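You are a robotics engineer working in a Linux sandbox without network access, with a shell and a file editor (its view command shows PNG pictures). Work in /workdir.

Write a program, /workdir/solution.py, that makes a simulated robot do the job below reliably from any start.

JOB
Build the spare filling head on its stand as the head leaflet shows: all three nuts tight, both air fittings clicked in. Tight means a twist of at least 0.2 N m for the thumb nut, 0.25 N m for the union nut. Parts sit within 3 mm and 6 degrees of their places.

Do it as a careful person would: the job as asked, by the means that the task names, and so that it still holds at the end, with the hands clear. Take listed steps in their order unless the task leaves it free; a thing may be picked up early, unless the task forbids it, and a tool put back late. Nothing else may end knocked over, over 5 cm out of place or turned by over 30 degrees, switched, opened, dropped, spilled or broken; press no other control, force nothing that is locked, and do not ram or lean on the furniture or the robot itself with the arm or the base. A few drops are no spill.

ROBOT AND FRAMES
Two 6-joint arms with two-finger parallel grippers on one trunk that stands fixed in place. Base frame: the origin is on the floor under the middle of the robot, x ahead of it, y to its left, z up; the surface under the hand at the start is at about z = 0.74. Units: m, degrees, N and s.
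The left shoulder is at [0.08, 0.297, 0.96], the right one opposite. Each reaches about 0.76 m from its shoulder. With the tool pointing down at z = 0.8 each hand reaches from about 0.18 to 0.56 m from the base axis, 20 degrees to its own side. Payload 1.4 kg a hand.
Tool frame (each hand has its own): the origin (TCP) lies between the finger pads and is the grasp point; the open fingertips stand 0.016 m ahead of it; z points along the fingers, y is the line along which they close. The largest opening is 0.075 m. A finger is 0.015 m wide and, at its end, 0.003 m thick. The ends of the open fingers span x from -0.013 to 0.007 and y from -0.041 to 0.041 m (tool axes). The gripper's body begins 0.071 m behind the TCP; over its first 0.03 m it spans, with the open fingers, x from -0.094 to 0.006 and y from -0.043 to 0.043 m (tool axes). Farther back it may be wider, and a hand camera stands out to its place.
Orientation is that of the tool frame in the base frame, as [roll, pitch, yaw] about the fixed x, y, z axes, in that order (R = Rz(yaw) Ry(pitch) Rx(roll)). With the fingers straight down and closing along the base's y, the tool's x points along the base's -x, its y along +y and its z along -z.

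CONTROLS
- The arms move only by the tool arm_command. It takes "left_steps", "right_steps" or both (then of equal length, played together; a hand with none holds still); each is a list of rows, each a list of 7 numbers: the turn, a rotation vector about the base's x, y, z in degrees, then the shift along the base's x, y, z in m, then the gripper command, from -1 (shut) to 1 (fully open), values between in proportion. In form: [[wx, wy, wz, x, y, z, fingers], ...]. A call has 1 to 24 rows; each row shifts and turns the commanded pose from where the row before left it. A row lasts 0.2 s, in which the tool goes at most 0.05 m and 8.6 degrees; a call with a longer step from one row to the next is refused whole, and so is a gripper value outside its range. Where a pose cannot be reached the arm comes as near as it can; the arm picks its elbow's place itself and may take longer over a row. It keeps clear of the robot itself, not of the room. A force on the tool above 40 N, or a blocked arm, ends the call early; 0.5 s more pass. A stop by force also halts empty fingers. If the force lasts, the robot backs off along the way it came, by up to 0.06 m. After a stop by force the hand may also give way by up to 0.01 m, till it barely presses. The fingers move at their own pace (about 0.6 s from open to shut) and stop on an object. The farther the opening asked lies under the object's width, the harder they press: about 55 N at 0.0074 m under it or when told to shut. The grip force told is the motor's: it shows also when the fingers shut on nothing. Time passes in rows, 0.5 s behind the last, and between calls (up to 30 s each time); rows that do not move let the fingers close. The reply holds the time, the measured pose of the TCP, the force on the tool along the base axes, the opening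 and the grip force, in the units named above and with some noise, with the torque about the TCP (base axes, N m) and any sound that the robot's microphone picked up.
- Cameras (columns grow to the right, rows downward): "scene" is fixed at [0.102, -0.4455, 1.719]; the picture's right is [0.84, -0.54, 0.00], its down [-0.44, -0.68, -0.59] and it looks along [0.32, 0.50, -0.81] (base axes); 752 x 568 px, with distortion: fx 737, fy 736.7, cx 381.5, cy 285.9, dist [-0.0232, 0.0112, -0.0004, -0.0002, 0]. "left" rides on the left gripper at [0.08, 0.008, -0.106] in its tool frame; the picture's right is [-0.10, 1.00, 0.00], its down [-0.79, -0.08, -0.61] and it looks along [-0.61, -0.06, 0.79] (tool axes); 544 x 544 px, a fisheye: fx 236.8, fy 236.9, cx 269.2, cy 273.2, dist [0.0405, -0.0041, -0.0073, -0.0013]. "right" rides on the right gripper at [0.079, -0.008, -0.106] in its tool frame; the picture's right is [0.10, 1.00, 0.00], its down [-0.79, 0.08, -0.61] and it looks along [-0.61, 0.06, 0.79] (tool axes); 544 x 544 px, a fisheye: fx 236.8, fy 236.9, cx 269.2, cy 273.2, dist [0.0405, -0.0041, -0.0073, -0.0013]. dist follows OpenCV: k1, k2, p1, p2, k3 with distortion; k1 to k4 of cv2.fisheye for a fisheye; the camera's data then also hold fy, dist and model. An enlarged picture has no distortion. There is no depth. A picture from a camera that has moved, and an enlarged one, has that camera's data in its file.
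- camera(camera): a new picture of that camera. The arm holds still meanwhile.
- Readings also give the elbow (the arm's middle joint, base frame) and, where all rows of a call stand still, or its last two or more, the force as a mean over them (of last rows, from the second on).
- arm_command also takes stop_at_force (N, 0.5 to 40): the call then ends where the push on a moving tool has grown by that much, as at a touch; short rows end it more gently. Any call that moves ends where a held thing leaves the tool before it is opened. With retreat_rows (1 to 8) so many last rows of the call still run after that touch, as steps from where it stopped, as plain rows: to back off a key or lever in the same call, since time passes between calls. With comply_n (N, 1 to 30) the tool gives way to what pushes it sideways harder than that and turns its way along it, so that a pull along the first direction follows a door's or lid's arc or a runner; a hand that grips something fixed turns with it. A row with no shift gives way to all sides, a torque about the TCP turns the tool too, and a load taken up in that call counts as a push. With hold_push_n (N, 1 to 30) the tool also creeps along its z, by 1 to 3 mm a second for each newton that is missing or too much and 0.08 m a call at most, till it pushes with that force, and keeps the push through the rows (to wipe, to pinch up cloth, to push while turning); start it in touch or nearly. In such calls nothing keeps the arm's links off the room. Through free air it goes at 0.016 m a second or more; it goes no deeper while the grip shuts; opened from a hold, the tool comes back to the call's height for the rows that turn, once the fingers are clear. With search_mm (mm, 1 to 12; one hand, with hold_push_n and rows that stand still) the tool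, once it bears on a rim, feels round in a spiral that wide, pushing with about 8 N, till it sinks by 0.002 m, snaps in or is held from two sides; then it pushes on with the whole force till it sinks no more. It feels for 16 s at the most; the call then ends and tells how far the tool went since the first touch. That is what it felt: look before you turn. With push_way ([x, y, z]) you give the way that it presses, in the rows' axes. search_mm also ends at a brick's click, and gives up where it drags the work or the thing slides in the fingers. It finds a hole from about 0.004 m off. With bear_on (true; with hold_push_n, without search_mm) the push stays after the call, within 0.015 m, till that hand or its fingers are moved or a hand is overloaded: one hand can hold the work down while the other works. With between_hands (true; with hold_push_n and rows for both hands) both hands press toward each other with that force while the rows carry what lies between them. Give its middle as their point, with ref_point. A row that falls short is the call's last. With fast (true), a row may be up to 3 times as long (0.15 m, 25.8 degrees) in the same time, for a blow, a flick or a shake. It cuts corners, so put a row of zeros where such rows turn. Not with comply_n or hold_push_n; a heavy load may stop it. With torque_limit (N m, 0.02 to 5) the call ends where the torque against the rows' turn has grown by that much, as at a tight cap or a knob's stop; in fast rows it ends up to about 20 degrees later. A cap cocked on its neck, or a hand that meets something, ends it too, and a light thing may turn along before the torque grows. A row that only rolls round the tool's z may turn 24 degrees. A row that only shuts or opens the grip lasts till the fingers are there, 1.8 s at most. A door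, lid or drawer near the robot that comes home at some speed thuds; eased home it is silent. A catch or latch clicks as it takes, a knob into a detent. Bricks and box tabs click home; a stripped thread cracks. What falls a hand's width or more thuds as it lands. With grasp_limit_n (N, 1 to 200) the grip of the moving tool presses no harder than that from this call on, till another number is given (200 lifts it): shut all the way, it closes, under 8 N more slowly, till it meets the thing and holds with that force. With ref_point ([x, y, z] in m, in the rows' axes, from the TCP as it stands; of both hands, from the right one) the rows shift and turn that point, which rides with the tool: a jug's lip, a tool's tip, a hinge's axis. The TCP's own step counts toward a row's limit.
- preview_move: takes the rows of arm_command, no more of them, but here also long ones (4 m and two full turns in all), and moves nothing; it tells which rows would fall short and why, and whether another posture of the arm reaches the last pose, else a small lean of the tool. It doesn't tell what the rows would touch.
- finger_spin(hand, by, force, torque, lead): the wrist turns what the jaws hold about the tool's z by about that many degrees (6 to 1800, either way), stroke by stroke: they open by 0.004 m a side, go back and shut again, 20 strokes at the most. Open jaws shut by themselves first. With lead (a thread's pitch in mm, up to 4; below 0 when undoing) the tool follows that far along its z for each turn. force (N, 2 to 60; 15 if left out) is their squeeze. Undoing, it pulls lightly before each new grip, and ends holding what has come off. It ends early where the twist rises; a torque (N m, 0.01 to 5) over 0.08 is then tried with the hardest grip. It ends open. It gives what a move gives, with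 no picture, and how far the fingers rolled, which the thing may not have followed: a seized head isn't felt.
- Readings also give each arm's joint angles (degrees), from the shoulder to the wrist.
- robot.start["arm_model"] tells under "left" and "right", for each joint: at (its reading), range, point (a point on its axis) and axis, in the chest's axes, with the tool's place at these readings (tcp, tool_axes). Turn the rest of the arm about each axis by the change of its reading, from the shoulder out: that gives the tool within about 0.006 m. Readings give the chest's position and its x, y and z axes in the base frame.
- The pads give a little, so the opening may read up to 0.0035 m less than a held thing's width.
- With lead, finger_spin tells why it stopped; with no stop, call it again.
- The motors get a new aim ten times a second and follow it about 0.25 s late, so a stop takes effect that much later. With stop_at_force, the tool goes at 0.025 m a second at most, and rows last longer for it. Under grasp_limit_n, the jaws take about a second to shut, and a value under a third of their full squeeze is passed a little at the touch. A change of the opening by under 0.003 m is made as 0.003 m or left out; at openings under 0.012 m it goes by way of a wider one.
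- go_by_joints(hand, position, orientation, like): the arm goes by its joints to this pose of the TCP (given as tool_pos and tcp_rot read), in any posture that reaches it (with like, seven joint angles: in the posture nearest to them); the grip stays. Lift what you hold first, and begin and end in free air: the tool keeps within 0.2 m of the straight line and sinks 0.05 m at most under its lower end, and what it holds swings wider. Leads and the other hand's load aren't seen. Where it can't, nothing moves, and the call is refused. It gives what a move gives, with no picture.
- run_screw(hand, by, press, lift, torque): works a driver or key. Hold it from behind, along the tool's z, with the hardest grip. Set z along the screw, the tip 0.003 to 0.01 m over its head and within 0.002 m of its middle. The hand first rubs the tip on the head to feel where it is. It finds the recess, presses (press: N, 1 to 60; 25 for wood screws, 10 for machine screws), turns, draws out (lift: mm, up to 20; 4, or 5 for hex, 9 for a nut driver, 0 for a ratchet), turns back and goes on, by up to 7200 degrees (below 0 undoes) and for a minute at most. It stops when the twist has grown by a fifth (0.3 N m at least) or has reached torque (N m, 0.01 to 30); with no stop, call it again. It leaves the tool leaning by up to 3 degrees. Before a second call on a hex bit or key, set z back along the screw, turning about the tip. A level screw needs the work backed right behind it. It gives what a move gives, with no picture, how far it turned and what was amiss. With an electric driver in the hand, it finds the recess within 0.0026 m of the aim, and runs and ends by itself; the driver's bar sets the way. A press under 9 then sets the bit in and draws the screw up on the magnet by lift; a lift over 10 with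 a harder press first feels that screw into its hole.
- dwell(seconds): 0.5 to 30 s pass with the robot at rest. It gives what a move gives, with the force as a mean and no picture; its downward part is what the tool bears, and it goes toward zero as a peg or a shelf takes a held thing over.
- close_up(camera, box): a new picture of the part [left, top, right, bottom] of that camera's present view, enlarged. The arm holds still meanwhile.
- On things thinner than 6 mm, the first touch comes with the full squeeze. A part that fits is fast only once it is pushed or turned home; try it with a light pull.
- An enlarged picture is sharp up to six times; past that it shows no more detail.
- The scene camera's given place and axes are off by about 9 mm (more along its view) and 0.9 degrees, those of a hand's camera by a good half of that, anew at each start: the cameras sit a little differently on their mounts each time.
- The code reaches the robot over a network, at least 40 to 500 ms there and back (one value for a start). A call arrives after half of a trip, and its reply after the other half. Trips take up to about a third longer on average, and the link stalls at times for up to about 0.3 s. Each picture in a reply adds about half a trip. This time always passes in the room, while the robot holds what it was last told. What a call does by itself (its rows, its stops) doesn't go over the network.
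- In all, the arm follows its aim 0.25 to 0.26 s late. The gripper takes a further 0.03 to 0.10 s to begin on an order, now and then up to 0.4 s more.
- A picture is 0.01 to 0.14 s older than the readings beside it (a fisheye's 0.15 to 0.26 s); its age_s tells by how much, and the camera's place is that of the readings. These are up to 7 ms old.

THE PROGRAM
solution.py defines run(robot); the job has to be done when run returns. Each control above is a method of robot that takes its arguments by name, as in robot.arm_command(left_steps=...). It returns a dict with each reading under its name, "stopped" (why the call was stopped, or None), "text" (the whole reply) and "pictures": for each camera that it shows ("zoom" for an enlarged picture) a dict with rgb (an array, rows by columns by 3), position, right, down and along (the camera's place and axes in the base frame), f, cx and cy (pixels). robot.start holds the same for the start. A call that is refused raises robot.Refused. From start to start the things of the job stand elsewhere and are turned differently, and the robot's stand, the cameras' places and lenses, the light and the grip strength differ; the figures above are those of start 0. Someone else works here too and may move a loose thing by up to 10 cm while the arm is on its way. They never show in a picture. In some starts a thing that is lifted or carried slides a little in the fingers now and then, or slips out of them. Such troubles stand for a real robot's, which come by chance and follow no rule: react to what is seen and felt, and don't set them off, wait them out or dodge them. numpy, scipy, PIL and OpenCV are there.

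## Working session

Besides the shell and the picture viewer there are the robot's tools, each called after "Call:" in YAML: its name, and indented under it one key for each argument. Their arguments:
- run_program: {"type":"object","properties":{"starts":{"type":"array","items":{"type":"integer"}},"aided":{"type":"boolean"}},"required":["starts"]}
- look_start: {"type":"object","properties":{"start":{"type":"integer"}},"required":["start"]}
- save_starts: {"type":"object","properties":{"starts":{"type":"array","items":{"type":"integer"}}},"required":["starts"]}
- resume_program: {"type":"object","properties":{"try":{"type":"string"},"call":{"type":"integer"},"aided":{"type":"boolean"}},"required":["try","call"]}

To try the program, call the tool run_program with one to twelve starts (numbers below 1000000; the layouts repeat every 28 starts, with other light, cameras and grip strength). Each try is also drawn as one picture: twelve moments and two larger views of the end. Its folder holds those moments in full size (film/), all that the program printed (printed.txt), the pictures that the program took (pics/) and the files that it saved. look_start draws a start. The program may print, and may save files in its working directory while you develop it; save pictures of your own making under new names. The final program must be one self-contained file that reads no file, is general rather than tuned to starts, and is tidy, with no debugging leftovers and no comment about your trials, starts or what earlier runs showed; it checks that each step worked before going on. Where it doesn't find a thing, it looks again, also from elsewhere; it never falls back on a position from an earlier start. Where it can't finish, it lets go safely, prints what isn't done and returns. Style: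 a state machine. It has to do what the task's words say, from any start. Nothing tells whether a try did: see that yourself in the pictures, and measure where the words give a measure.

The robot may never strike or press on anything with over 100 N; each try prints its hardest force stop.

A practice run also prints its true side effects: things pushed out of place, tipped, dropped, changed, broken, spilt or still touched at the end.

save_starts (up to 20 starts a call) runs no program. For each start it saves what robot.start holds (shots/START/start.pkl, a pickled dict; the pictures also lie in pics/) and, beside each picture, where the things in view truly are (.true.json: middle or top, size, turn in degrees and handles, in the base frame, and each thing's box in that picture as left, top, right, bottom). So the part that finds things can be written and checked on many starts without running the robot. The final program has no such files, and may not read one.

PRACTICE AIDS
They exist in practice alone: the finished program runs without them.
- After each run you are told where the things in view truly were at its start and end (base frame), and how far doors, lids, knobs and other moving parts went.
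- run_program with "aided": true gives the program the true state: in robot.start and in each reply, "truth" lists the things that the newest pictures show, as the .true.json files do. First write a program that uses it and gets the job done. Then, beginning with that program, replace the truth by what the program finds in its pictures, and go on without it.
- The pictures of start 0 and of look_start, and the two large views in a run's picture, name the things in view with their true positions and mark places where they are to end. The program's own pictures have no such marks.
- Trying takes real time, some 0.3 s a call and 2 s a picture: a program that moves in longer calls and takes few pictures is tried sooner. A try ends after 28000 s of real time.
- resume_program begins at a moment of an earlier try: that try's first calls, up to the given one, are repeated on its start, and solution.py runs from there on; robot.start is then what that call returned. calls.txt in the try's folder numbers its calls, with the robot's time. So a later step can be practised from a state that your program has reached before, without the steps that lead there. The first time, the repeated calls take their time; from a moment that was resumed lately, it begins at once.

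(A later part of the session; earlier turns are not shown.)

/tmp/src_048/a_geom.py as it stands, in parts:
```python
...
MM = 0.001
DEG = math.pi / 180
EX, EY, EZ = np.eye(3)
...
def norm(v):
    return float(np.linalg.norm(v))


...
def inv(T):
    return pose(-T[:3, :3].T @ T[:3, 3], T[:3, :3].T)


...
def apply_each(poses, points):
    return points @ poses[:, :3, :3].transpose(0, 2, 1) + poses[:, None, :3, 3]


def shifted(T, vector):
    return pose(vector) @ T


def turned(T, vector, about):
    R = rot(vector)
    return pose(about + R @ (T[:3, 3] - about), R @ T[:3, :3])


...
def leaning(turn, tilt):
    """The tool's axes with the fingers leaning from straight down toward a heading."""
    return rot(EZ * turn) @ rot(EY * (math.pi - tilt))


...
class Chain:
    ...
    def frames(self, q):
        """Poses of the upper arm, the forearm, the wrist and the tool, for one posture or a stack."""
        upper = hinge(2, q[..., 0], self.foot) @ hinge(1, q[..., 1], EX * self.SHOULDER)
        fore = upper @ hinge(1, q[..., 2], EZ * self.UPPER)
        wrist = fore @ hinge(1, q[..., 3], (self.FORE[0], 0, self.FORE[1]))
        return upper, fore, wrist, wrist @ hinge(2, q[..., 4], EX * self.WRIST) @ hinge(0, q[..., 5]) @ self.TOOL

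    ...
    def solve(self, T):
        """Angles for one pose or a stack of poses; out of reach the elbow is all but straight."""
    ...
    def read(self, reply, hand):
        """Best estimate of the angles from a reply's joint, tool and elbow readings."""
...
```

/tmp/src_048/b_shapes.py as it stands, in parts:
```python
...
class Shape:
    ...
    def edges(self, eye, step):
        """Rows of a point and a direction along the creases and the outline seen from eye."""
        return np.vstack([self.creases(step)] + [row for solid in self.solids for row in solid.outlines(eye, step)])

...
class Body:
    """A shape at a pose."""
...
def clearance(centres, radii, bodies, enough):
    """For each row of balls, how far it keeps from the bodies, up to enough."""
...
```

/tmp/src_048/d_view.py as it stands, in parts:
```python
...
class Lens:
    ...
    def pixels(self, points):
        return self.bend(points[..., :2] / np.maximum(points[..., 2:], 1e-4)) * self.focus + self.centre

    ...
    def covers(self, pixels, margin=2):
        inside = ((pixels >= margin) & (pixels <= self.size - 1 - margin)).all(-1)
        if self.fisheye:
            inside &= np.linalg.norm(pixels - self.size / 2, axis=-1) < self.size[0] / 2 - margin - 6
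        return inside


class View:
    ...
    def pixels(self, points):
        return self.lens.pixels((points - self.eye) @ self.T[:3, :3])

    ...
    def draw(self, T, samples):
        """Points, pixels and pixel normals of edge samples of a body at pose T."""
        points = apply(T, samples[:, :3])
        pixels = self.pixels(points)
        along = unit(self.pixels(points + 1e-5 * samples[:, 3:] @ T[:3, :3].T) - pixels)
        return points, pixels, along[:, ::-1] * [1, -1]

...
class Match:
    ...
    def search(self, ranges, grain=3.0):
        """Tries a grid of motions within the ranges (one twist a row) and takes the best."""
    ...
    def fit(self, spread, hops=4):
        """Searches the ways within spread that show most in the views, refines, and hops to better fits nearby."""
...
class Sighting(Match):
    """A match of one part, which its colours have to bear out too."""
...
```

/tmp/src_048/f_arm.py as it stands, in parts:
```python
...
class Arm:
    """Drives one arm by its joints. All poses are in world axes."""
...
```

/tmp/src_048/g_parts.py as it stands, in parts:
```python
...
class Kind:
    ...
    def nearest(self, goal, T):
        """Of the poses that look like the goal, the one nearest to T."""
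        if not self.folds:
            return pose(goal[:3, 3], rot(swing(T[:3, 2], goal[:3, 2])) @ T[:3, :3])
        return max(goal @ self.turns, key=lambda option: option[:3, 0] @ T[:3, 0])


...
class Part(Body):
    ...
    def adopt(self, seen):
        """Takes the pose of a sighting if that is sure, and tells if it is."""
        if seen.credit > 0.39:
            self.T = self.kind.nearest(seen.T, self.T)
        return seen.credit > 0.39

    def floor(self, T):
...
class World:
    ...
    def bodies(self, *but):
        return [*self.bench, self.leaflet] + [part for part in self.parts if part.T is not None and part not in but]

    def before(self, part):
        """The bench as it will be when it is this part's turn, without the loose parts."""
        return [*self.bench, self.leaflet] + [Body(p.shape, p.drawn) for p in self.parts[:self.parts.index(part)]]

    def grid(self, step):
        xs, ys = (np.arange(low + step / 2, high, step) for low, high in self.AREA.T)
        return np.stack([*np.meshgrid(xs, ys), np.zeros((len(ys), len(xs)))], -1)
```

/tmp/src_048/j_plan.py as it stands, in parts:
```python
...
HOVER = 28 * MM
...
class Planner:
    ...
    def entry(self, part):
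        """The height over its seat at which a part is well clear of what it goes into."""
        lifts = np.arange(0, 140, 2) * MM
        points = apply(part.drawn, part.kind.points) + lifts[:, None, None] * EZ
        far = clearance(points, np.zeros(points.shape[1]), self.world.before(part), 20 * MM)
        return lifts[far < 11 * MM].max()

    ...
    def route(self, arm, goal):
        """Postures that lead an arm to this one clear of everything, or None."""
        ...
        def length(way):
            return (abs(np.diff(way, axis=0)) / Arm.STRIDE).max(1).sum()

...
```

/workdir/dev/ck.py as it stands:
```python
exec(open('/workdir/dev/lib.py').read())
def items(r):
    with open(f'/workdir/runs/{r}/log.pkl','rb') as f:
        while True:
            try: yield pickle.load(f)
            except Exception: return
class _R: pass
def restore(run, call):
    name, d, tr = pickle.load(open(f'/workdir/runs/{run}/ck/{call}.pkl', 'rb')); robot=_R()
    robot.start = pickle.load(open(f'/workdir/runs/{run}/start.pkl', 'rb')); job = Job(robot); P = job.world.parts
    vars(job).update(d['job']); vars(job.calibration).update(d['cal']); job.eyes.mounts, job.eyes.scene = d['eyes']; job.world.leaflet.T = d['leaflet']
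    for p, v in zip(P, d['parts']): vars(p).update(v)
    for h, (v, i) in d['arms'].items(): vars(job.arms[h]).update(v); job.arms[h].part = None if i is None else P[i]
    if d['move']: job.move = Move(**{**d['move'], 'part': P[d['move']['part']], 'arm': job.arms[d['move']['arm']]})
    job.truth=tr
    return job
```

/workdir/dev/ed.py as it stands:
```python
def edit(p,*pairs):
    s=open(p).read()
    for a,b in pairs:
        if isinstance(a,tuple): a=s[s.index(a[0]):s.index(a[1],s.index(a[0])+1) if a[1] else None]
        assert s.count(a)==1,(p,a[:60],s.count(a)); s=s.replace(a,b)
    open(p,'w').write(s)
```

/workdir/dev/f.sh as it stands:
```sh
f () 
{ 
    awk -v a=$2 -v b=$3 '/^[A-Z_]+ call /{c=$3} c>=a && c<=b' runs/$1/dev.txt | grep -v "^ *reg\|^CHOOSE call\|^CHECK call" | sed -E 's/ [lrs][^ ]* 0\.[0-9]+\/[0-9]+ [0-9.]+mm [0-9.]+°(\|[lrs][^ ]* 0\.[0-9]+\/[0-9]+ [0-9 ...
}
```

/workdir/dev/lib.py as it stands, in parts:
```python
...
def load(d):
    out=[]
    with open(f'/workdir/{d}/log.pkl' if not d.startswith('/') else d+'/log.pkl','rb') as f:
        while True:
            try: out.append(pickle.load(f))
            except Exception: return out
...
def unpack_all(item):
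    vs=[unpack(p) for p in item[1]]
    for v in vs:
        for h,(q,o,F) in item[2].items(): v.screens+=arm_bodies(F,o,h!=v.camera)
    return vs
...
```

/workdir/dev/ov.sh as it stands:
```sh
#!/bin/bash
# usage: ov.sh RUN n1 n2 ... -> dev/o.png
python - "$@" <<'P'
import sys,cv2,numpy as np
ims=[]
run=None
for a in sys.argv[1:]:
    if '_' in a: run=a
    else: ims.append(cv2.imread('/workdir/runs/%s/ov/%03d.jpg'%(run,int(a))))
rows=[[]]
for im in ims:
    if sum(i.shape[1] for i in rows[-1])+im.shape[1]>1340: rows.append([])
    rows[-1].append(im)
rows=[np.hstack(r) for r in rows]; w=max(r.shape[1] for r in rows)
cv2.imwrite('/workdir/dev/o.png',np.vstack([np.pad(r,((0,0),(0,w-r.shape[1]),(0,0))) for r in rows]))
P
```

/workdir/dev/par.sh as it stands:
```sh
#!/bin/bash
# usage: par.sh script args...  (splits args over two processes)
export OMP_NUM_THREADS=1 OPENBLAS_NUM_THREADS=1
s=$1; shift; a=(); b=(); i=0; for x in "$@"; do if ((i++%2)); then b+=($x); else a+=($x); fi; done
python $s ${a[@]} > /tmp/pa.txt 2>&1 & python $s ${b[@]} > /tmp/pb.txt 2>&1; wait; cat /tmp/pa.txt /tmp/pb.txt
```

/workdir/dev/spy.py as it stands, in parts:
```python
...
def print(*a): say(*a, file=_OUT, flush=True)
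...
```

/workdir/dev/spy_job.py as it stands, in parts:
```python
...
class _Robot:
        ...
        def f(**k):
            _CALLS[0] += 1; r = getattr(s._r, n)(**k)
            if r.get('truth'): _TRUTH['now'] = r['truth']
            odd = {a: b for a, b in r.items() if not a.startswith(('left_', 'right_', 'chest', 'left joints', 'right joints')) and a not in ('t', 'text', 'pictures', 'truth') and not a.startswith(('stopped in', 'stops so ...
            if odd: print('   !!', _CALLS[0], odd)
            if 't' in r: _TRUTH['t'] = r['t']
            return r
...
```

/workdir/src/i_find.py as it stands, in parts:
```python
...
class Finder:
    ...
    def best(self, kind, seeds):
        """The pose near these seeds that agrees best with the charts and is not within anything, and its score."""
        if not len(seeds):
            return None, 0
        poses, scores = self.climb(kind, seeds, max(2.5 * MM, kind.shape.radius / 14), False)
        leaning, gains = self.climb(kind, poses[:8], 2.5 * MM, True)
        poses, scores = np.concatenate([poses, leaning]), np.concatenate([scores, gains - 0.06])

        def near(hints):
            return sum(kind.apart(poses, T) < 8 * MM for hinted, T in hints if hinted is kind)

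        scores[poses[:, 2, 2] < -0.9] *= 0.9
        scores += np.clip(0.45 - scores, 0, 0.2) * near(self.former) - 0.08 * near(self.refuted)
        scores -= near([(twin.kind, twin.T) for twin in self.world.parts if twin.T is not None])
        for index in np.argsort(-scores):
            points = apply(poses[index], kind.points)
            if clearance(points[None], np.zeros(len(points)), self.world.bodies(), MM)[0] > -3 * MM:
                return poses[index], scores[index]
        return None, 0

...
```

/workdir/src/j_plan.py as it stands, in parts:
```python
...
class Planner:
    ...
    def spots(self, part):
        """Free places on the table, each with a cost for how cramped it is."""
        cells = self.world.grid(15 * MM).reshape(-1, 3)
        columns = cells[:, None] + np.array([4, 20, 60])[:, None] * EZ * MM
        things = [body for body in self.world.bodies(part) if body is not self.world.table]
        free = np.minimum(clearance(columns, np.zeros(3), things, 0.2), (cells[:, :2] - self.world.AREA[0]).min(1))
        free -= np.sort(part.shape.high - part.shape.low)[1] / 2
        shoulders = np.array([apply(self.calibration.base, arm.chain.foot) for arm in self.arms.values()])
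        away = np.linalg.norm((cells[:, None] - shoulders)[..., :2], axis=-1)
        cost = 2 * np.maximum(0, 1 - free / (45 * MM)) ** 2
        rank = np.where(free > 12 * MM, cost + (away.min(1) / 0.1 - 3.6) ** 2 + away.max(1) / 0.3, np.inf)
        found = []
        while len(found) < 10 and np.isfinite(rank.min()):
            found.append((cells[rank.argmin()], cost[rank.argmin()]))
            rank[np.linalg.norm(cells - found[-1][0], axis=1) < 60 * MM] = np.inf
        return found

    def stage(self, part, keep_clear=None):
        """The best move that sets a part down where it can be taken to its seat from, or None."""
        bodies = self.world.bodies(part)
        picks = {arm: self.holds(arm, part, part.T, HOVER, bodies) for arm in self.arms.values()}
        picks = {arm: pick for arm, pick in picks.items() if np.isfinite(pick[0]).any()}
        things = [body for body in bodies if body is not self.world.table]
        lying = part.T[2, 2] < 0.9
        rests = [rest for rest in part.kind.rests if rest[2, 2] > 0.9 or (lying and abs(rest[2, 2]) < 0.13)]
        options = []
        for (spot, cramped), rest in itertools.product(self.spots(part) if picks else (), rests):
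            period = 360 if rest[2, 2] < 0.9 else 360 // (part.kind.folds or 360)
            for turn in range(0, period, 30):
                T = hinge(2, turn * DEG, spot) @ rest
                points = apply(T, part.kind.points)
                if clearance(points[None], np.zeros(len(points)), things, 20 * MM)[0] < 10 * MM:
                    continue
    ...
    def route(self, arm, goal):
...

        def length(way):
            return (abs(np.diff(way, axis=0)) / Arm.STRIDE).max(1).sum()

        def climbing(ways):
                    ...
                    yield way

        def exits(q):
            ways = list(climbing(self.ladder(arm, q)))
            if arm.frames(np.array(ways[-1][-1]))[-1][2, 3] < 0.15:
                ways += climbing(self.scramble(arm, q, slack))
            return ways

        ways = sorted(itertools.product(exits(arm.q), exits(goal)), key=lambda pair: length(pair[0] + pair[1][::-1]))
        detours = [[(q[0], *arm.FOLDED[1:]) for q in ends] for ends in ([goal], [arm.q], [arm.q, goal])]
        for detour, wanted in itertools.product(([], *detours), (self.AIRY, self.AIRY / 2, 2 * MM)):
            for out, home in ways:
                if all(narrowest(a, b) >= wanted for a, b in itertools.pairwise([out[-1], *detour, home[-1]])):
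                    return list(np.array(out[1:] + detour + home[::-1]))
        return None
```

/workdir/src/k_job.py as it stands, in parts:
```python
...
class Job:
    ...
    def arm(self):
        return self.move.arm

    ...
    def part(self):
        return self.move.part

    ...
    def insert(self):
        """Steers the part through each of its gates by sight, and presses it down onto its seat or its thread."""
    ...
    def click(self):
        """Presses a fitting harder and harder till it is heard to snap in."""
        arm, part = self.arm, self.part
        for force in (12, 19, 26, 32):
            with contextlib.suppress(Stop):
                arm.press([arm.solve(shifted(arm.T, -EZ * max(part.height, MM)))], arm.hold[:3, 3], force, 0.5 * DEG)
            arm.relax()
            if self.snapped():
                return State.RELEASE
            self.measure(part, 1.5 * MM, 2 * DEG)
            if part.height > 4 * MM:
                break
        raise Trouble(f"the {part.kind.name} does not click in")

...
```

```bash
cd /workdir; . dev/f.sh; f 048_start76 1195 2100 250 | head -90
```

```text
GRASP call 1198 t 2010.2 cpu 236
   settle left True [-0.35 -1.23 -1.84] -> [ 0.99 -0.41 -0.06] [-0.04 -0.23 -0.1 ] 2.0s
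  eye_on #117 True sup 0.36 0.57/220 [-1.28  1.51 -1.4 ] [ 0.45  0.01 -0.18] 
   settle left True [-0.31  1.05 -1.5 ] -> [ 0.4   0.57 -0.06] [ 0.22 -0.43 -0.1 ] 4.5s
   fingers [  0 200] 11.7 57.4
CARRY call 1209 t 2024.5 cpu 236
INSERT call 1210 t 2029.9 cpu 237
  measure #118 sup 0.32 0.40/195 moved [-2.71 -0.45 -2.55] [-2.82 -2.18  4.48] off [-7.28 -1.34  5.22] [-3.39 -1.2  -0.  ] 
   settle left True [-0.15  0.43  2.63] -> [ 0.15 -0.2  -0.17] [0.22 0.13 0.34] 1.0s
  measure #119 sup 0.32 0.41/213 moved [ 0.96 -1.41 -1.09] [-1.84  2.99 -0.2 ] off [ 0.25 -0.73 13.01] [-2.06  2.87  0.  ] 
   settle left True [0.   1.62 0.9 ] -> [-0.04 -0.43 -1.26] [0.3  0.16 0.35] 12.3s
  measure #120 sup 0.33 0.41/232 moved [ 0.77  0.3  -0.91] [-1.27 -0.18  0.08] off [ 1.1   1.27 14.27] [-1.57 -0.34  0.  ] 
   settle left True [-0.88 -0.39 -0.35] -> [ 0.28 -0.23 -0.61] [ 0.23  0.39 -0.16] 5.8s
  measure #121 sup 0.33 0.42/227 moved [-0.66  0.24 -0.55] [ 0.84  0.81 -0.05] off [-0.93  1.58 13.98] [0.61 0.42 0.  ] 
   settle left True [ 1.16 -0.69 -0.07] -> [-0.23  0.03 -0.79] [-0.14  0.04 -0.21] 4.6s
  measure #122 sup 0.33 0.41/229 moved [-0.43  0.84 -3.29] [0.79 0.41 0.07] off [-0.08  1.91 11.41] [ 0.93  0.37 -0.  ] 
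   settle left True [ 0.32 -1.    2.5 ] -> [-0.31 -0.03 -0.25] [-0.48 -0.1  -0.17] 4.5s
  measure #123 sup 0.33 0.42/258 moved [0.85 0.12 0.7 ] [-1.08 -0.24  0.01] off [ 1.46  0.77 14.87] [-0.6  -0.13  0.  ] 
   settle left True [-1.24  0.11 -0.95] -> [-0.19 -0.02  0.31] [ 0.03 -0.43  0.65] 2.7s
  measure #124 sup 0.31 0.40/235 moved [-1.11 -0.17 -1.39] [-1.26 -0.25  0.15] off [-0.63  0.39 12.22] [-1.29  0.18 -0.  ] 
   press [1] [0.] F [-3.4, 0.6, 0.8] off [-1.14 -2.14  0.15] [-2.66  0.61 -0.  ] 
CLICK call 1247 t 2069.3 cpu 247
   press [12] [0.5] F [-3.2, 0.3, 12.7] off [-4.63 -6.32 -8.87] [-3.63  1.61  0.  ] 
  measure #125 sup 0.44 0.55/131 moved [-0.04  3.05  2.55] [1.44 1.8  0.9 ] off [-2.66 -0.9  -2.42] [-1.74  2.56  0.  ] 
   press [19] [0.5] F [-0.3, 0.4, 19.5] off [ -4.54  -3.84 -10.39] [-2.62  2.89 -0.  ] 
  measure #126 sup 0.45 0.56/228 moved [ 1.58 -2.29 -3.34] [-0.37 -0.91 -0.3 ] off [-0.88 -1.59 -6.38] [-2.08  0.77 -0.  ] 
   press [26] [0.5] F [0.0, -2.1, 24.6] off [ -1.79  -7.7  -21.39] [-3.97  0.99 -0.  ] 
  measure #127 sup 0.44 0.51/186 moved [ 0.89 -0.95  1.31] [-3.59 -3.16  0.03] off [ 6.22 -4.77 -6.23] [-5.8  -3.89 -0.  ] 
   !! 1260 {'stopped': 'stopped in row 1 (left hand): the held thing left the tool; the commanded pose is now the measured one'}
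  measure #128 sup 0.43 0.20/69 moved [ 1.23 -1.8  -9.39] [-2.19  1.62 -0.34] off [  3.82  -9.96 -11.34] [-6.79 -3.6  -0.  ] 
CLICK: the black air fitting is not seen where it should be
RECOVER call 1264 t 2093.5 cpu 252
RELEASE call 1264 t 2093.5 cpu 252
   fingers [0.02] 24.1 0.0
  checked #129 black air fitting sup 0.22 0.13/199 NOT SEEN
CHECK: the black air fitting is not seen in its place
RECOVER call 1269 t 2098.6 cpu 254
SURVEY call 1272 t 2115.2 cpu 255
  found 9 fitting 66 [-356, -117, 8][-0.97, 0.24, -0.02] MISSING ['black air fitting']
  found 18  MISSING ['black air fitting']
SEEK call 1381 t 2240.7 cpu 296
SEEK: the black air fitting is not on the bench
  checked #130 black air fitting sup 0.11 -0.09/372 NOT SEEN
CHECK: the black air fitting is not seen in its place
RECOVER call 1386 t 2253.0 cpu 299
SURVEY call 1389 t 2269.6 cpu 299
  found 9 fitting 66 [-355, -117, 8][-0.97, 0.22, -0.02] MISSING ['black air fitting']
  found 18  MISSING ['black air fitting']
SEEK call 1497 t 2399.0 cpu 342
SEEK: the black air fitting is not on the bench
  checked #131 black air fitting sup 0.14 -0.02/392 NOT SEEN
CHECK: the black air fitting is not seen in its place
RECOVER call 1502 t 2411.1 cpu 346
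SURVEY call 1505 t 2427.6 cpu 346
  found 9 fitting 66 [-355, -117, 8][-0.97, 0.23, -0.02] | fitting 26 [38, -47, 15][0.98, 0.19, -0.02] MISSING []
REACH call 1558 t 2484.4 cpu 373 black air fitting left stage [ 127. -216.    7.] cost 12.0T tilt 49
  eye_on #132 True sup 0.30 0.41/196 [ 0.39 -6.39  6.3 ] [-0.02  0.58 -7.77] 
GRASP call 1562 t 2497.7 cpu 374
   settle left True [-0.24 -7.29  2.72] -> [0.3  0.18 0.05] [-0.2  -0.01 -0.08] 5.1s
   settle left True [  0.3    0.18 -11.95] -> [-0.02  0.05  0.41] [ 0.38 -0.38 -0.23] 2.9s
   settle left True [ -0.02   0.05 -11.59] -> [ 0.04 -0.49 -0.98] [-0.2  -0.03 -0.26] 4.8s
   settle left True [  0.04  -0.49 -12.98] -> [ 0.05 -0.23 -2.35] [ 0.17 -0.56 -0.15] 2.8s
   settle left True [  0.05  -0.23 -14.35] -> [ 0.08  0.38 -1.75] [-0.11 -0.12 -0.16] 2.0s
   settle left True [  0.08   0.38 -13.75] -> [ 0.54  0.25 -0.87] [ 0.28 -0.46 -0.19] 2.9s
   settle left True [  0.54   0.25 -12.87] -> [-0.39 -0.56 -0.84] [-0.07 -0.04 -0.08] 3.8s
   settle left True [ -0.39  -0.56 -12.84] -> [-0.19 -0.17 -0.07] [ 0.47 -0.05  0.05] 4.8s
   settle left True [ 0.73  1.29 -2.05] -> [ 0.5  -0.29  0.88] [-0.34  0.25  0.11] 1.0s
  eye_on #133 False sup 0.30 0.10/280 [0.85 0.72 2.5 ] [-0.03  0.5   0.04] 
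   settle left True [ 0.5  -0.29  0.88] -> [ 0.5  -0.29  0.88] [-0.34  0.25  0.11] 0.0s
   fingers [  0 200] 0.0 43.4
GRASP: the fingers are 0 mm apart on the black air fitting
RECOVER call 1587 t 2532.1 cpu 375
   fingers [0.06] 59.7 0.0
SURVEY call 1591 t 2549.0 cpu 375
  found 9 fitting 66 [-356, -117, 8][-0.98, 0.22, -0.02] | fitting 22 [45, -52, 21][0.99, 0.12, -0.03] MISSING []
REACH call 1644 t 2600.3 cpu 403 black air fitting left final cost 8.7 tilt 50
REACH: the black air fitting has been moved
RECOVER call 1648 t 2622.4 cpu 404
SURVEY call 1652 t 2641.9 cpu 404
  found 9 fitting 66 [-356, -117, 8][-0.98, 0.22, -0.02] | fitting 21 [46, -52, 21][0.99, 0.11, -0.03] MISSING []
REACH call 1705 t 2694.2 cpu 428 black air fitting left final cost 10.6 tilt 50
  eye_on #134 False sup 0.15 -0.04/195 [ 8.67  8.41 -0.09] [-0.01  0.03 -6.45] 
REACH: the black air fitting is not where it seemed to be
RECOVER call 1710 t 2710.9 cpu 430
SURVEY call 1714 t 2731.3 cpu 430
  found 9 fitting 66 [-356, -117, 8][-0.97, 0.24, -0.02] | fitting 22 [43, -52, 21][0.99, 0.17, -0.03] MISSING []
REACH call 1767 t 2785.8 cpu 456 black air fitting left final cost 14.4T tilt 60
  eye_on #135 False sup 0.10 -0.10/164 [ 6.24  6.9  -0.1 ] [ 0.   -0.02 -1.18] 
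REACH: the black air fitting is not where it seemed to be
RECOVER call 1772 t 2801.8 cpu 458
```

```bash
cd /workdir; . dev/f.sh; f 048_start76 1180 1197 250; dev/ov.sh 048_start76 116 117 118 121 124 125 127 129
```

```text
RELEASE call 1188 t 1996.5 cpu 229
   fingers [0.04] 42.6 0.1
  checked #115 cap gripper sup 0.41 0.54/1200 off [-1.04  0.8   0.2 ] [0.91 0.78 1.33] 
REACH call 1194 t 2000.3 cpu 235 black air fitting left final cost 1.6 tilt 30
  eye_on #116 True sup 0.48 0.71/169 [-1.77  1.32 -0.5 ] [ 0.26 -0.05 -2.68] 
```

View /workdir/dev/o.png

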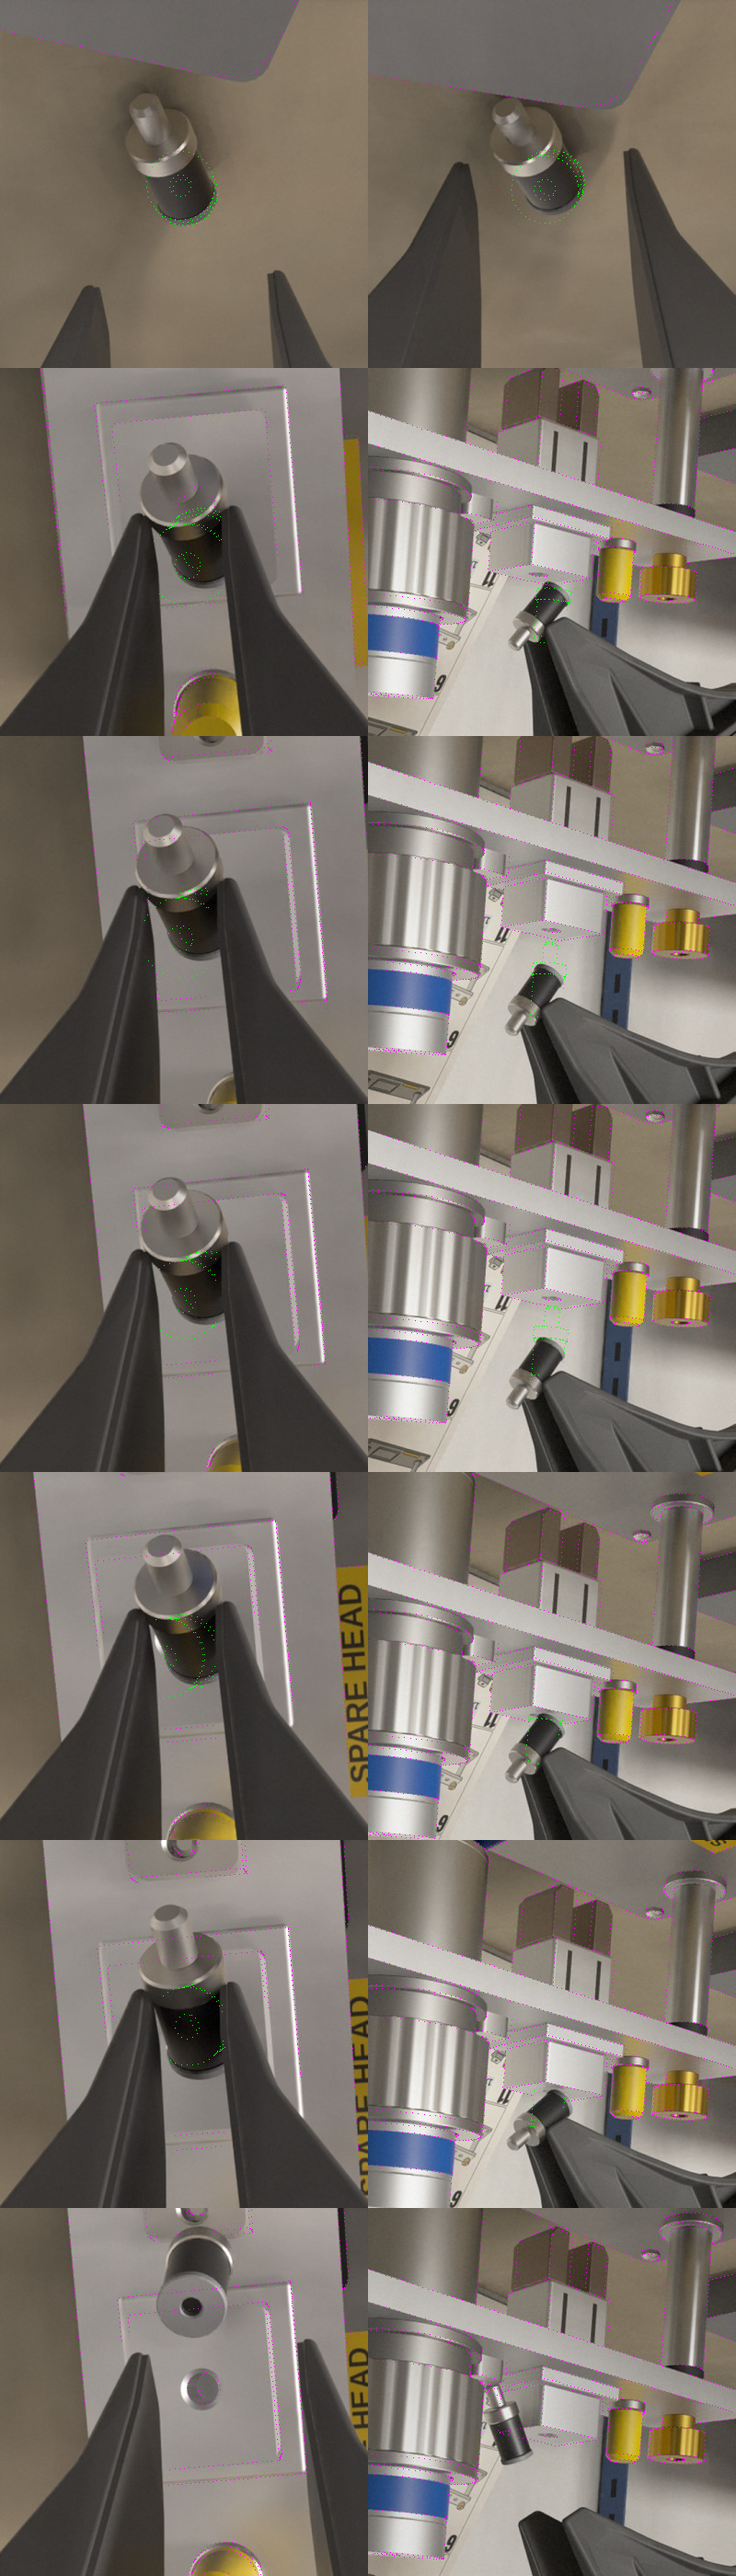

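```bash
cd /workdir; grep -h "found" runs/048_start76/dev.txt runs/044_start20/dev.txt | head -2 | grep -o "fitting [^|]*"; grep -h "found" runs/044_start20/dev.txt | head -1 | grep -o "fitting [^|]*"; cat > dev/flip.py <<'E'
import sys; sys.path.insert(0,'/workdir/dev')
exec(open('/workdir/dev/ck.py').read())
for run in sys.argv[1:]:
    ck=sorted(int(f[:-4]) for f in os.listdir(f'/workdir/runs/{run}/ck'))
    job=restore(run,ck[-1]); W=job.world; last=None; out=[]
    for it in items(run):
        if it[0]!='views' or not it[1]: continue
        first=it[3]=='eye' and last!=(it[5],'eye'); last=(it[5],it[3])
        if not first: continue
        for p,(T,s) in zip(W.parts,it[6]): p.T,p.seated=T,s
        p=W.parts[it[5]]
        if p.T is None or p.kind.coil: continue
        vs=unpack_all(it); others=W.bodies(p)
        F=turned(p.T,p.T[:3,0]*math.pi,p.middle)
        fits=[Sighting(vs,Body(p.shape,T),others).fit(np.diag([3*MM,3*MM,1.5*MM,.4*DEG,.4*DEG,1.5*DEG]),5) for T in (p.T,F)]
        d=fits[1].credit-fits[0].credit
        if d>-0.12 and p.kind.name not in('buffer','valve gasket') or p.kind.click: out.append('%s#%d up%.0f %.2f/%.2f%s'%(p.kind.name.split()[-1],it[4],p.T[2,2],fits[0].credit,fits[1].credit,' !!!' if d>0 else ''))
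    print(run,' | '.join(out),flush=True)
E
timeout 560 dev/par.sh dev/flip.py $(ls runs | grep "^04[78]")
```

```text
fitting 66 [-356, -117, 8][-0.98, 0.22, -0.02] 
fitting 58 [-323, 110, 11][0.3, -0.75, 0.59] MISSING []
fitting 66 [-356, -117, 8][-0.97, 0.24, -0.02] MISSING ['black air fitting']
fitting 60 [-356, -117, 8][-0.97, 0.23, -0.02] 
fitting 45 [-319, 105, 7][-0.52, 0.85, -0.02] MISSING []
047_start68 fitting#13 up-0 0.97/0.68 | dish#16 up1 1.02/1.02 !!! | plate#21 up1 0.70/0.76 !!! | fitting#121 up-0 0.93/0.31 | fitting#132 up-0 0.89/0.06
047_start70 fitting#19 up-0 0.93/0.69 | dish#22 up1 1.04/1.04 !!! | plate#28 up1 1.05/1.07 !!! | fitting#117 up-0 0.89/0.36 | fitting#124 up-0 0.97/0.18
047_start72 dish#21 up1 0.99/0.98 | plate#28 up1 0.88/0.86 | fitting#123 up-0 0.72/0.56 | fitting#129 up-0 0.90/0.15
047_start75 fitting#13 up-0 0.86/0.54 | fitting#16 up0 0.82/0.65 | dish#19 up1 0.97/0.96 | plate#24 up1 0.74/0.69 | fitting#119 up-0 0.86/0.29 | fitting#124 up-0 0.95/0.08
048_start76 dish#23 up1 1.11/1.11 !!! | plate#28 up1 0.95/0.97 !!! | fitting#116 up1 0.74/0.62 | fitting#132 up-0 0.43/0.35
048_start78 dish#12 up1 0.87/0.93 !!! | plate#19 up1 1.04/1.08 !!! | fitting#105 up-0 0.69/0.51 | fitting#115 up-0 0.93/0.52
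048_start80 fitting#18 up-0 0.91/0.67 | dish#21 up1 1.15/1.15 | plate#27 up1 0.95/0.89 | fitting#119 up-0 0.78/0.55 | fitting#125 up-0 0.94/0.65
048_start82 fitting#17 up-0 0.79/0.54 | dish#20 up1 0.85/0.87 !!! | plate#27 up1 0.97/1.04 !!!
047_start69 fitting#15 up-0 0.97/0.58 | dish#18 up1 0.95/0.95 !!! | plate#24 up1 0.88/0.90 !!! | fitting#115 up-0 0.96/0.67 | fitting#127 up-0 0.93/0.17
047_start71 fitting#18 up-0 0.79/0.67 | dish#21 up1 1.12/1.12 | plate#28 up1 0.80/0.75 | fitting#110 up-0 0.66/0.26 | fitting#115 up-0 0.77/0.63
047_start74 dish#20 up1 0.90/0.95 !!! | plate#27 up1 1.11/1.16 !!! | fitting#117 up-0 0.93/0.45 | fitting#127 up-0 0.92/0.10
047_start92 fitting#18 up-0 0.81/0.66 | dish#21 up1 0.93/0.93 !!! | plate#25 up1 0.78/0.82 !!! | fitting#121 up-0 1.04/0.68 | fitting#135 up-0 0.80/0.11 | fitting#139 up-0 0.90/0.10
048_start77 dish#20 up1 0.92/0.95 !!! | plate#27 up1 0.91/0.98 !!! | fitting#119 up-0 0.87/0.76 | fitting#129 up-0 0.90/0.69
048_start79 fitting#18 up-0 0.92/0.33 | fitting#21 up0 0.87/0.72 | dish#24 up1 0.91/0.89 | plate#34 up1 0.90/0.90 !!! | fitting#118 up-0 0.89/0.19 | fitting#123 up-0 0.99/0.13
048_start81 dish#16 up1 0.95/0.97 !!! | plate#24 up1 1.09/1.08 | fitting#109 up-0 0.89/0.89 | fitting#118 up-0 0.94/0.13
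048_start83 fitting#19 up0 0.97/0.70 | dish#22 up1 0.86/0.85 | plate#33 up1 1.07/1.03 | fitting#136 up0 0.79/0.25 | fitting#145 up-0 0.94/0.12
```

```bash
cd /workdir; cat > /tmp/t2.py <<'E'
import sys,re; sys.path.insert(0,'/workdir/dev')
exec(open('/workdir/dev/ck.py').read())
for run in sys.argv[1:]:
    if not os.path.exists(f'/workdir/runs/{run}/log.pkl'): continue
    txt=open(f'/workdir/runs/{run}/dev.txt').read()
    if 'left the tool' not in txt: continue
    ck=sorted(int(f[:-4]) for f in os.listdir(f'/workdir/runs/{run}/ck'))
    job=restore(run,ck[-1]); prev={}; held={}
    for it in items(run):
        if it[0]=='send':
            h=it[2]; a=job.arms[h]; op=it[7][h+'_opening']
            if it[8] and not held.get(h): z0=a.frames(it[3])[-1][:3,3]; t0=it[7]['t']
            if it[8] and held.get(h) and it[1]=='glide' and (op<prev[h]-0.001 or abs(it[6]-it[5][-1]).max()>0.08):
                P=a.frames(it[5])[-1][:,:3,3]
                print(run,it[8][:12],'rows',len(P),'took',(z0/MM).round(),'at',(a.frames(it[6])[-1][:3,3]/MM).round(),'top %.0f'%(P[:,2].max()/MM),'op %.0f'%(op/MM),'dt %.1f'%(it[7]['t']-t0))
            prev[h]=op; held[h]=it[8]
E
dev/par.sh /tmp/t2.py $(ls runs | grep "^04[5678]") | sort
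```

```text
045_start56 blue air fit rows 18 took [ 156. -122.   17.] at [ 52. -22. 210.] top 217 op 12 dt 92.5
046_start61 blue air fit rows 30 took [-331.   95.   17.] at [ -10. -208.  127.] top 198 op 0 dt 17.0
046_start62 blue air fit rows 31 took [ -47. -126.   18.] at [ -40. -114.  135.] top 259 op 0 dt 4.1
046_start63 black air fi rows 29 took [-58.   3.  25.] at [249. -77.  45.] top 172 op 0 dt 9.0
046_start64 black air fi rows 27 took [-174. -151.   18.] at [ 139. -220.   42.] top 59 op 12 dt 7.1
046_start64 valve body rows 21 took [305.  27.  81.] at [304.  42. 240.] top 267 op 0 dt 11.2
046_start64 valve body rows 31 took [  67. -175.   41.] at [ 40.  -7. 189.] top 355 op 48 dt 7.9
046_start67 black air fi rows 31 took [  39. -200.   18.] at [  33. -168.   77.] top 256 op 0 dt 3.6
047_start68 air cylinder rows 17 took [-5. 83. 51.] at [  4.  66. 180.] top 258 op 0 dt 2.9
047_start68 valve body rows 21 took [187.  45.  81.] at [193.  54. 162.] top 274 op 0 dt 2.7
048_start78 carrier plat rows 22 took [  38. -163.   21.] at [  45. -185.   57.] top 90 op 0 dt 3.9
048_start82 cap gripper rows 21 took [-372.  -20.   85.] at [-291.   10.  185.] top 273 op 0 dt 3.8
```

```bash
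cd /workdir; cat > /tmp/t3.py <<'E'
import sys,re; sys.path.insert(0,'/workdir/dev')
exec(open('/workdir/dev/ck.py').read())
run=sys.argv[1]; at=np.array([float(x) for x in sys.argv[2:5]])*MM; lim=int(sys.argv[5])
job=restore(run,lim); p=job.world.parts[15]
ims=[]
for it in items(run):
    if it[0]=='chart':
        if it[3]>lim: break
        best=None
        for v in unpack_all(it):
            px=v.pixels(at+np.array([[0,0,0],[0.03,0,0],[0,0.03,0]])); r=max(norm(px[1]-px[0]),norm(px[2]-px[0]))
            if v.lens.covers(px[:1].astype(np.float32),20).all() and (best is None or r>best[0]): best=(r,v,px[0])
        if best:
            r,v,c=best; s=150/r
            im=cv2.warpAffine(v.rgb,np.float32([[s,0,150-s*c[0]],[0,s,150-s*c[1]]]),(300,300),flags=cv2.INTER_CUBIC)
            e=v.edges(p,[],3)
            if len(e):
                q=np.rint((v.draw(p.T,e)[1]-c)*s+150).astype(int).clip(0,299); im[q[:,1],q[:,0]]=(0,255,0)
            ims.append(im)
cv2.imwrite('/workdir/dev/o.png',np.hstack(ims)[...,::-1]); print(len(ims))
E
python /tmp/t3.py 048_start76 -322 108 10 $(ls runs/048_start76/ck | sort -n | sed -n 3p | cut -d. -f1); grep -n "black air" runs/044_start20/dev.txt | head
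```

```text
7
542:REACH call 1166 t 2377.5 cpu 202 black air fitting left stage [ 151. -120.    7.] cost 4.3 tilt 29
556:REACH call 1195 t 2442.7 cpu 206 black air fitting right final cost 2.3 tilt 55
575:  checked #120 black air fitting sup 0.57 0.78/236 off [0. 0. 0.] [ 0. -0. -0.] 
```

View /workdir/dev/o.png

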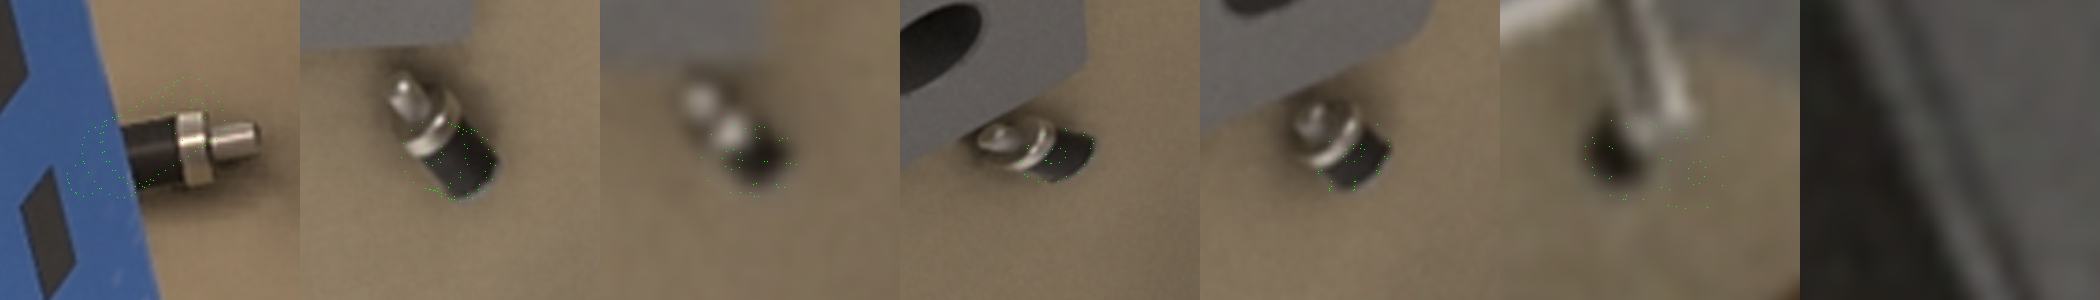

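```bash
cd /workdir; python - <<'E'
import re,glob,numpy as np,collections
cred=collections.defaultdict(list); clicks=[]; odd=[]
for f in sorted(glob.glob('runs/04[4-8]_*/dev.txt')):
    run=f.split('/')[1]; part=None; st=None
    for l in open(f):
        m=re.match(r'([A-Z_]+) call',l)
        if m:
            st=m[1]
            mm=re.match(r'REACH call \d+ t \S+ cpu \d+ (.*?) (left|right) ',l)
            if mm: part=mm[1]
        m=re.match(r'  measure (#\d+).* sup (\S+) (\S+)/\d+ moved .* off \[(.*?)\]',l)
        if m:
            cred[part].append((float(m[3]),run[4:]+m[1]))
            if st=='CLICK': clicks.append((float(m[4].split()[2]),run[4:]))
        if l.startswith('  found'):
            for x in l.split('|'):
                m=re.search(r'(\w+) (\d+) (\[.*?\])\[(.*?)\]',x)
                if m:
                    z=float(m[4].split(',')[2])
                    if 0.2<abs(z)<0.98 and m[1]!='liner': odd.append((run,m[1],m[2],m[3],z))
for k,v in cred.items():
    v.sort(); print(k,len(v),'median %.2f'%v[len(v)//2][0],[(a,b) for a,b in v[:14 if 'fitt' in k else 3]])
print(sorted(clicks)[:12]); 
for o in odd: print(o)
E
```

```text
buffer 276 median 0.81 [(0.47, 'start22#11'), (0.5, 'start22#16'), (0.57, 'start22#14')]
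drip dish 137 median 0.82 [(0.7, 'start65#22'), (0.71, 'start65#18'), (0.73, 'start52#22')]
carrier plate 141 median 0.77 [(0.58, 'start65#27'), (0.6, 'start65#29'), (0.62, 'start58#30')]
thumb nut 240 median 1.00 [(0.71, 'start83#47'), (0.72, 'start83#49'), (0.73, 'start83#48')]
valve body 236 median 0.64 [(0.52, 'start83#65'), (0.56, 'start87#56'), (0.57, 'start83#64')]
nozzle liner 102 median 0.82 [(0.54, 'start75#62'), (0.54, 'start75#63'), (0.65, 'start69#52')]
valve stem 128 median 0.74 [(0.61, 'start26#60'), (0.62, 'start22#79'), (0.62, 'start63#67')]
valve gasket 129 median 0.79 [(0.65, 'start65#69'), (0.66, 'start78#60'), (0.66, 'start78#62')]
valve spring 228 median 0.65 [(0.49, 'start57#79'), (0.52, 'start77#83'), (0.54, 'start65#73')]
air cylinder 108 median 0.73 [(0.6, 'start67#87'), (0.61, 'start75#96'), (0.62, 'start75#95')]
union nut 116 median 0.71 [(0.59, 'start63#94'), (0.61, 'start74#99'), (0.61, 'start83#109')]
photo eye 113 median 0.80 [(0.67, 'start83#116'), (0.67, 'start83#117'), (0.67, 'start83#118')]
cap gripper 210 median 0.59 [(0.44, 'start21#101'), (0.44, 'start83#127'), (0.45, 'start83#122')]
black air fitting 136 median 0.74 [(0.2, 'start76#128'), (0.4, 'start76#118'), (0.4, 'start76#124'), (0.41, 'start76#119'), (0.41, 'start76#120'), (0.41, 'start76#122'), (0.42, 'start76#121'), (0.42, 'start76#123'), (0.51, 'start76#127'), (0.55, 'start26#111'), (0.55, 'start76#125'), (0.56, 'start76#126'), (0.58, 'start26#110'), (0.61, 'start71#113')]
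blue air fitting 145 median 0.68 [(0.09, 'start56#127'), (0.47, 'start56#120'), (0.49, 'start56#119'), (0.53, 'start56#121'), (0.53, 'start65#112'), (0.54, 'start92#137'), (0.55, 'start65#113'), (0.55, 'start65#114'), (0.55, 'start65#115'), (0.55, 'start73#122'), (0.57, 'start68#134'), (0.58, 'start56#122'), (0.58, 'start56#123'), (0.58, 'start57#129')]
[(-11.34, 'start76'), (-6.38, 'start76'), (-6.23, 'start76'), (-2.42, 'start76'), (-1.1, 'start62'), (0.65, 'start20'), (0.74, 'start50'), (0.84, 'start22'), (0.88, 'start56'), (0.98, 'start80'), (1.23, 'start60'), (1.23, 'start65')]
('046_start61', 'fitting', '35', '[-21, 141, 17]', 0.89)
('046_start61', 'fitting', '36', '[-22, 141, 17]', 0.89)
('046_start61', 'fitting', '34', '[-22, 141, 17]', 0.89)
('046_start61', 'fitting', '34', '[-24, 143, 22]', 0.97)
('046_start61', 'fitting', '11', '[-24, 149, 22]', 0.97)
('048_start76', 'fitting', '58', '[-323, 110, 11]', 0.59)
('048_start76', 'fitting', '45', '[222, 317, 9]', 0.47)
('048_start76', 'fitting', '48', '[226, 312, 13]', -0.43)
('048_start76', 'fitting', '46', '[226, 313, 13]', -0.43)
('048_start76', 'fitting', '47', '[226, 310, 13]', -0.43)
('048_start76', 'fitting', '40', '[221, 316, 12]', -0.4)
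('048_start76', 'fitting', '35', '[220, 309, 12]', -0.4)
('048_start76', 'fitting', '44', '[223, 314, 10]', 0.49)
('048_start76', 'fitting', '38', '[226, 308, 11]', 0.49)
('048_start76', 'fitting', '34', '[216, 317, 11]', -0.28)
('048_start76', 'fitting', '38', '[223, 316, 11]', -0.28)
('048_start76', 'fitting', '40', '[223, 307, 14]', -0.44)
```

```bash
cd /workdir; python - <<'E'
exec(open('/workdir/dev/ed.py').read())
edit('/workdir/src/g_parts.py',
('''        if seen.credit > 0.39:
            self.T = self.kind.nearest(seen.T, self.T)
        return seen.credit > 0.39
''','''        sure = seen.credit > (0.46 if self.kind.click else 0.39)
        if sure:
            self.T = self.kind.nearest(seen.T, self.T)
        return sure
'''),
('''    def before(self, part):
''','''    def things(self, *but):
        """All that is on the table."""
        return [body for body in self.bodies(*but) if body is not self.table]

    def before(self, part):
'''))
edit('/workdir/src/j_plan.py',
('''        things = [body for body in self.world.bodies(part) if body is not self.world.table]
        free = np.minimum(clearance(columns, np.zeros(3), things, 0.2), (cells[:, :2] - self.world.AREA[0]).min(1))
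''','''        free = np.minimum(clearance(columns, np.zeros(3), self.world.things(part), 0.2), self.world.margin(cells))
'''),
('''        things = [body for body in bodies if body is not self.world.table]
        lying = part.T[2, 2] < 0.9
''','''        things, lying = self.world.things(part), part.T[2, 2] < 0.9
'''),
('''        def length(way):
            return (abs(np.diff(way, axis=0)) / Arm.STRIDE).max(1).sum()
''','''        def cost(way):
            """The way's length; a load is best kept low and away from the table's edges."""
            way = np.array(way)
            points = arm.frames(np.linspace(way[:-1], way[1:], 5))[-1][..., :3, 3]
            peril = np.exp(-self.world.margin(points) / (0.03 + 0.5 * points[..., 2])).mean(0)
            return (abs(np.diff(way, axis=0)) / Arm.STRIDE).max(1) @ (1 + LAM * peril * bool(load))
'''),
('key=lambda pair: length(pair[0] + pair[1][::-1]))','key=lambda pair: cost(pair[0] + pair[1][::-1]))'))
edit('/workdir/src/g_parts.py',
('''    def grid(self, step):
''','''    def margin(self, points):
        """How far some points are from the table's front and left edges."""
        return (points[..., :2] - self.AREA[0]).min(-1)

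    def grid(self, step):
'''))
edit('/workdir/src/i_find.py',
('''        poses, scores = np.concatenate([poses, leaning]), np.concatenate([scores, gains - 0.06])
''','''        odd = abs(np.arccos(leaning[:, 2, 2:3]) - [math.acos(rest[2, 2]) for rest in kind.rests]).min(1) > 12 * DEG
        alone = clearance(apply_each(leaning, kind.points), np.zeros(len(kind.points)), self.world.things(), 0.1) > 5 * MM
        poses, scores = np.concatenate([poses, leaning]), np.concatenate([scores, gains - 0.06 - (odd & alone)])
'''))
edit('/workdir/src/k_job.py',
('''            if part.height > 4 * MM:
                break
''','''            if abs(part.height) > 4 * MM:
                break
'''))
E
sed -n '/^def clearance/,/^def /p' src/b_shapes.py src/c_robot.py; sed -n '/def frames/,/def /p' src/e_calib.py src/a_geom.py
cat > /tmp/t4.py <<'E'
import sys,re; sys.path.insert(0,'/workdir/dev')
exec(open('/workdir/dev/ck.py').read())
res={}
for run in sys.argv[1:]:
    for c in sorted(int(f[:-4]) for f in os.listdir(f'/workdir/runs/{run}/ck')):
        if pickle.load(open(f'/workdir/runs/{run}/ck/{c}.pkl','rb'))[0]!='carry': continue
        job=restore(run,c); m=job.move; a=m.arm; p=m.part; P=job.planner
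        lift=P.entry(p) if m.final else HOVER
        goal=p.kind.nearest(shifted(m.goal,EZ*lift),m.place@a.hold); q=a.solve(goal@inv(a.hold))
        a.mate.q=a.mate.park; row=[]
        for LAM in (0,6,30):
            t0=time.time(); way=P.route(a,q); dt=time.time()-t0
            if way is None: row.append([np.nan]*6); continue
            way=np.array([a.q]+way); L=(abs(np.diff(way,axis=0))/Arm.STRIDE).max(1); s=np.r_[0,L.cumsum()]; u=np.linspace(0,s[-1],60)
            Q=np.stack([np.interp(u,s,way[:,j]) for j in range(6)],1); F=a.frames(Q)[-1]
            low=apply_each(F@a.hold,p.kind.points)[...,2].min(1); mg=job.world.margin(F[:,:3,3])
            row.append([s[-1],low.mean()/MM,low[:20].mean()/MM,mg.mean()/MM,np.exp(-mg/(0.02+0.7*low)).mean(),dt])
        res[run,c]=row
R=np.array(list(res.values())); print(len(R)); print(np.nanmean(R,0).round(3))
E
dev/par.sh /tmp/t4.py 048_start82 047_start68 046_start61 048_start79
```

```text
def clearance(centres, radii, bodies, enough):
    """For each row of balls, how far it keeps from the bodies, up to enough."""
    flat, radii = centres.reshape(-1, 3), np.tile(radii, len(centres))
    far, reach, (x, y, z) = np.full(len(flat), enough), radii + enough, flat.T.copy()
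    for body in bodies:
        corners = apply(body.T, body.shape.corners)
        middle, half = body.middle, np.ptp(corners, axis=0) / 2
        near = np.flatnonzero(abs(x - middle[0]) < half[0] + reach)
        near = near[(abs(y[near] - middle[1]) < half[1] + reach[near]) & (z[near] - middle[2] < half[2] + reach[near])]
        if len(near):
            far[near] = np.minimum(far[near], body.distance(flat[near]) - radii[near])
    return far.reshape(len(centres), -1).min(1)


def cast(bodies, eye, rays):
    def frames(self, hand, q):
        *links, tool = self.chains[hand].frames(q + self.error(hand, q))
        return [self.base @ frame for frame in (*links, tool @ self.flange[hand])]

    def jacobian(self, hand, q):
    def frames(self, q):
        """Poses of the upper arm, the forearm, the wrist and the tool, for one posture or a stack."""
        upper = hinge(2, q[..., 0], self.foot) @ hinge(1, q[..., 1], EX * self.SHOULDER)
        fore = upper @ hinge(1, q[..., 2], EZ * self.UPPER)
        wrist = fore @ hinge(1, q[..., 3], (self.FORE[0], 0, self.FORE[1]))
        return upper, fore, wrist, wrist @ hinge(2, q[..., 4], EX * self.WRIST) @ hinge(0, q[..., 5]) @ self.TOOL

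    def tool(self, q):
38
[[ 12.91 114.86  78.69 215.26   0.14   0.13]
 [ 13.16 114.38  77.45 218.22   0.14   0.13]
 [ 13.24 113.32  76.38 218.4    0.13   0.13]]
45
[[ 13.38 113.99  71.99 221.85   0.14   0.13]
 [ 13.39 113.38  70.98 223.51   0.14   0.13]
 [ 13.53 114.75  72.69 225.87   0.13   0.13]]
```

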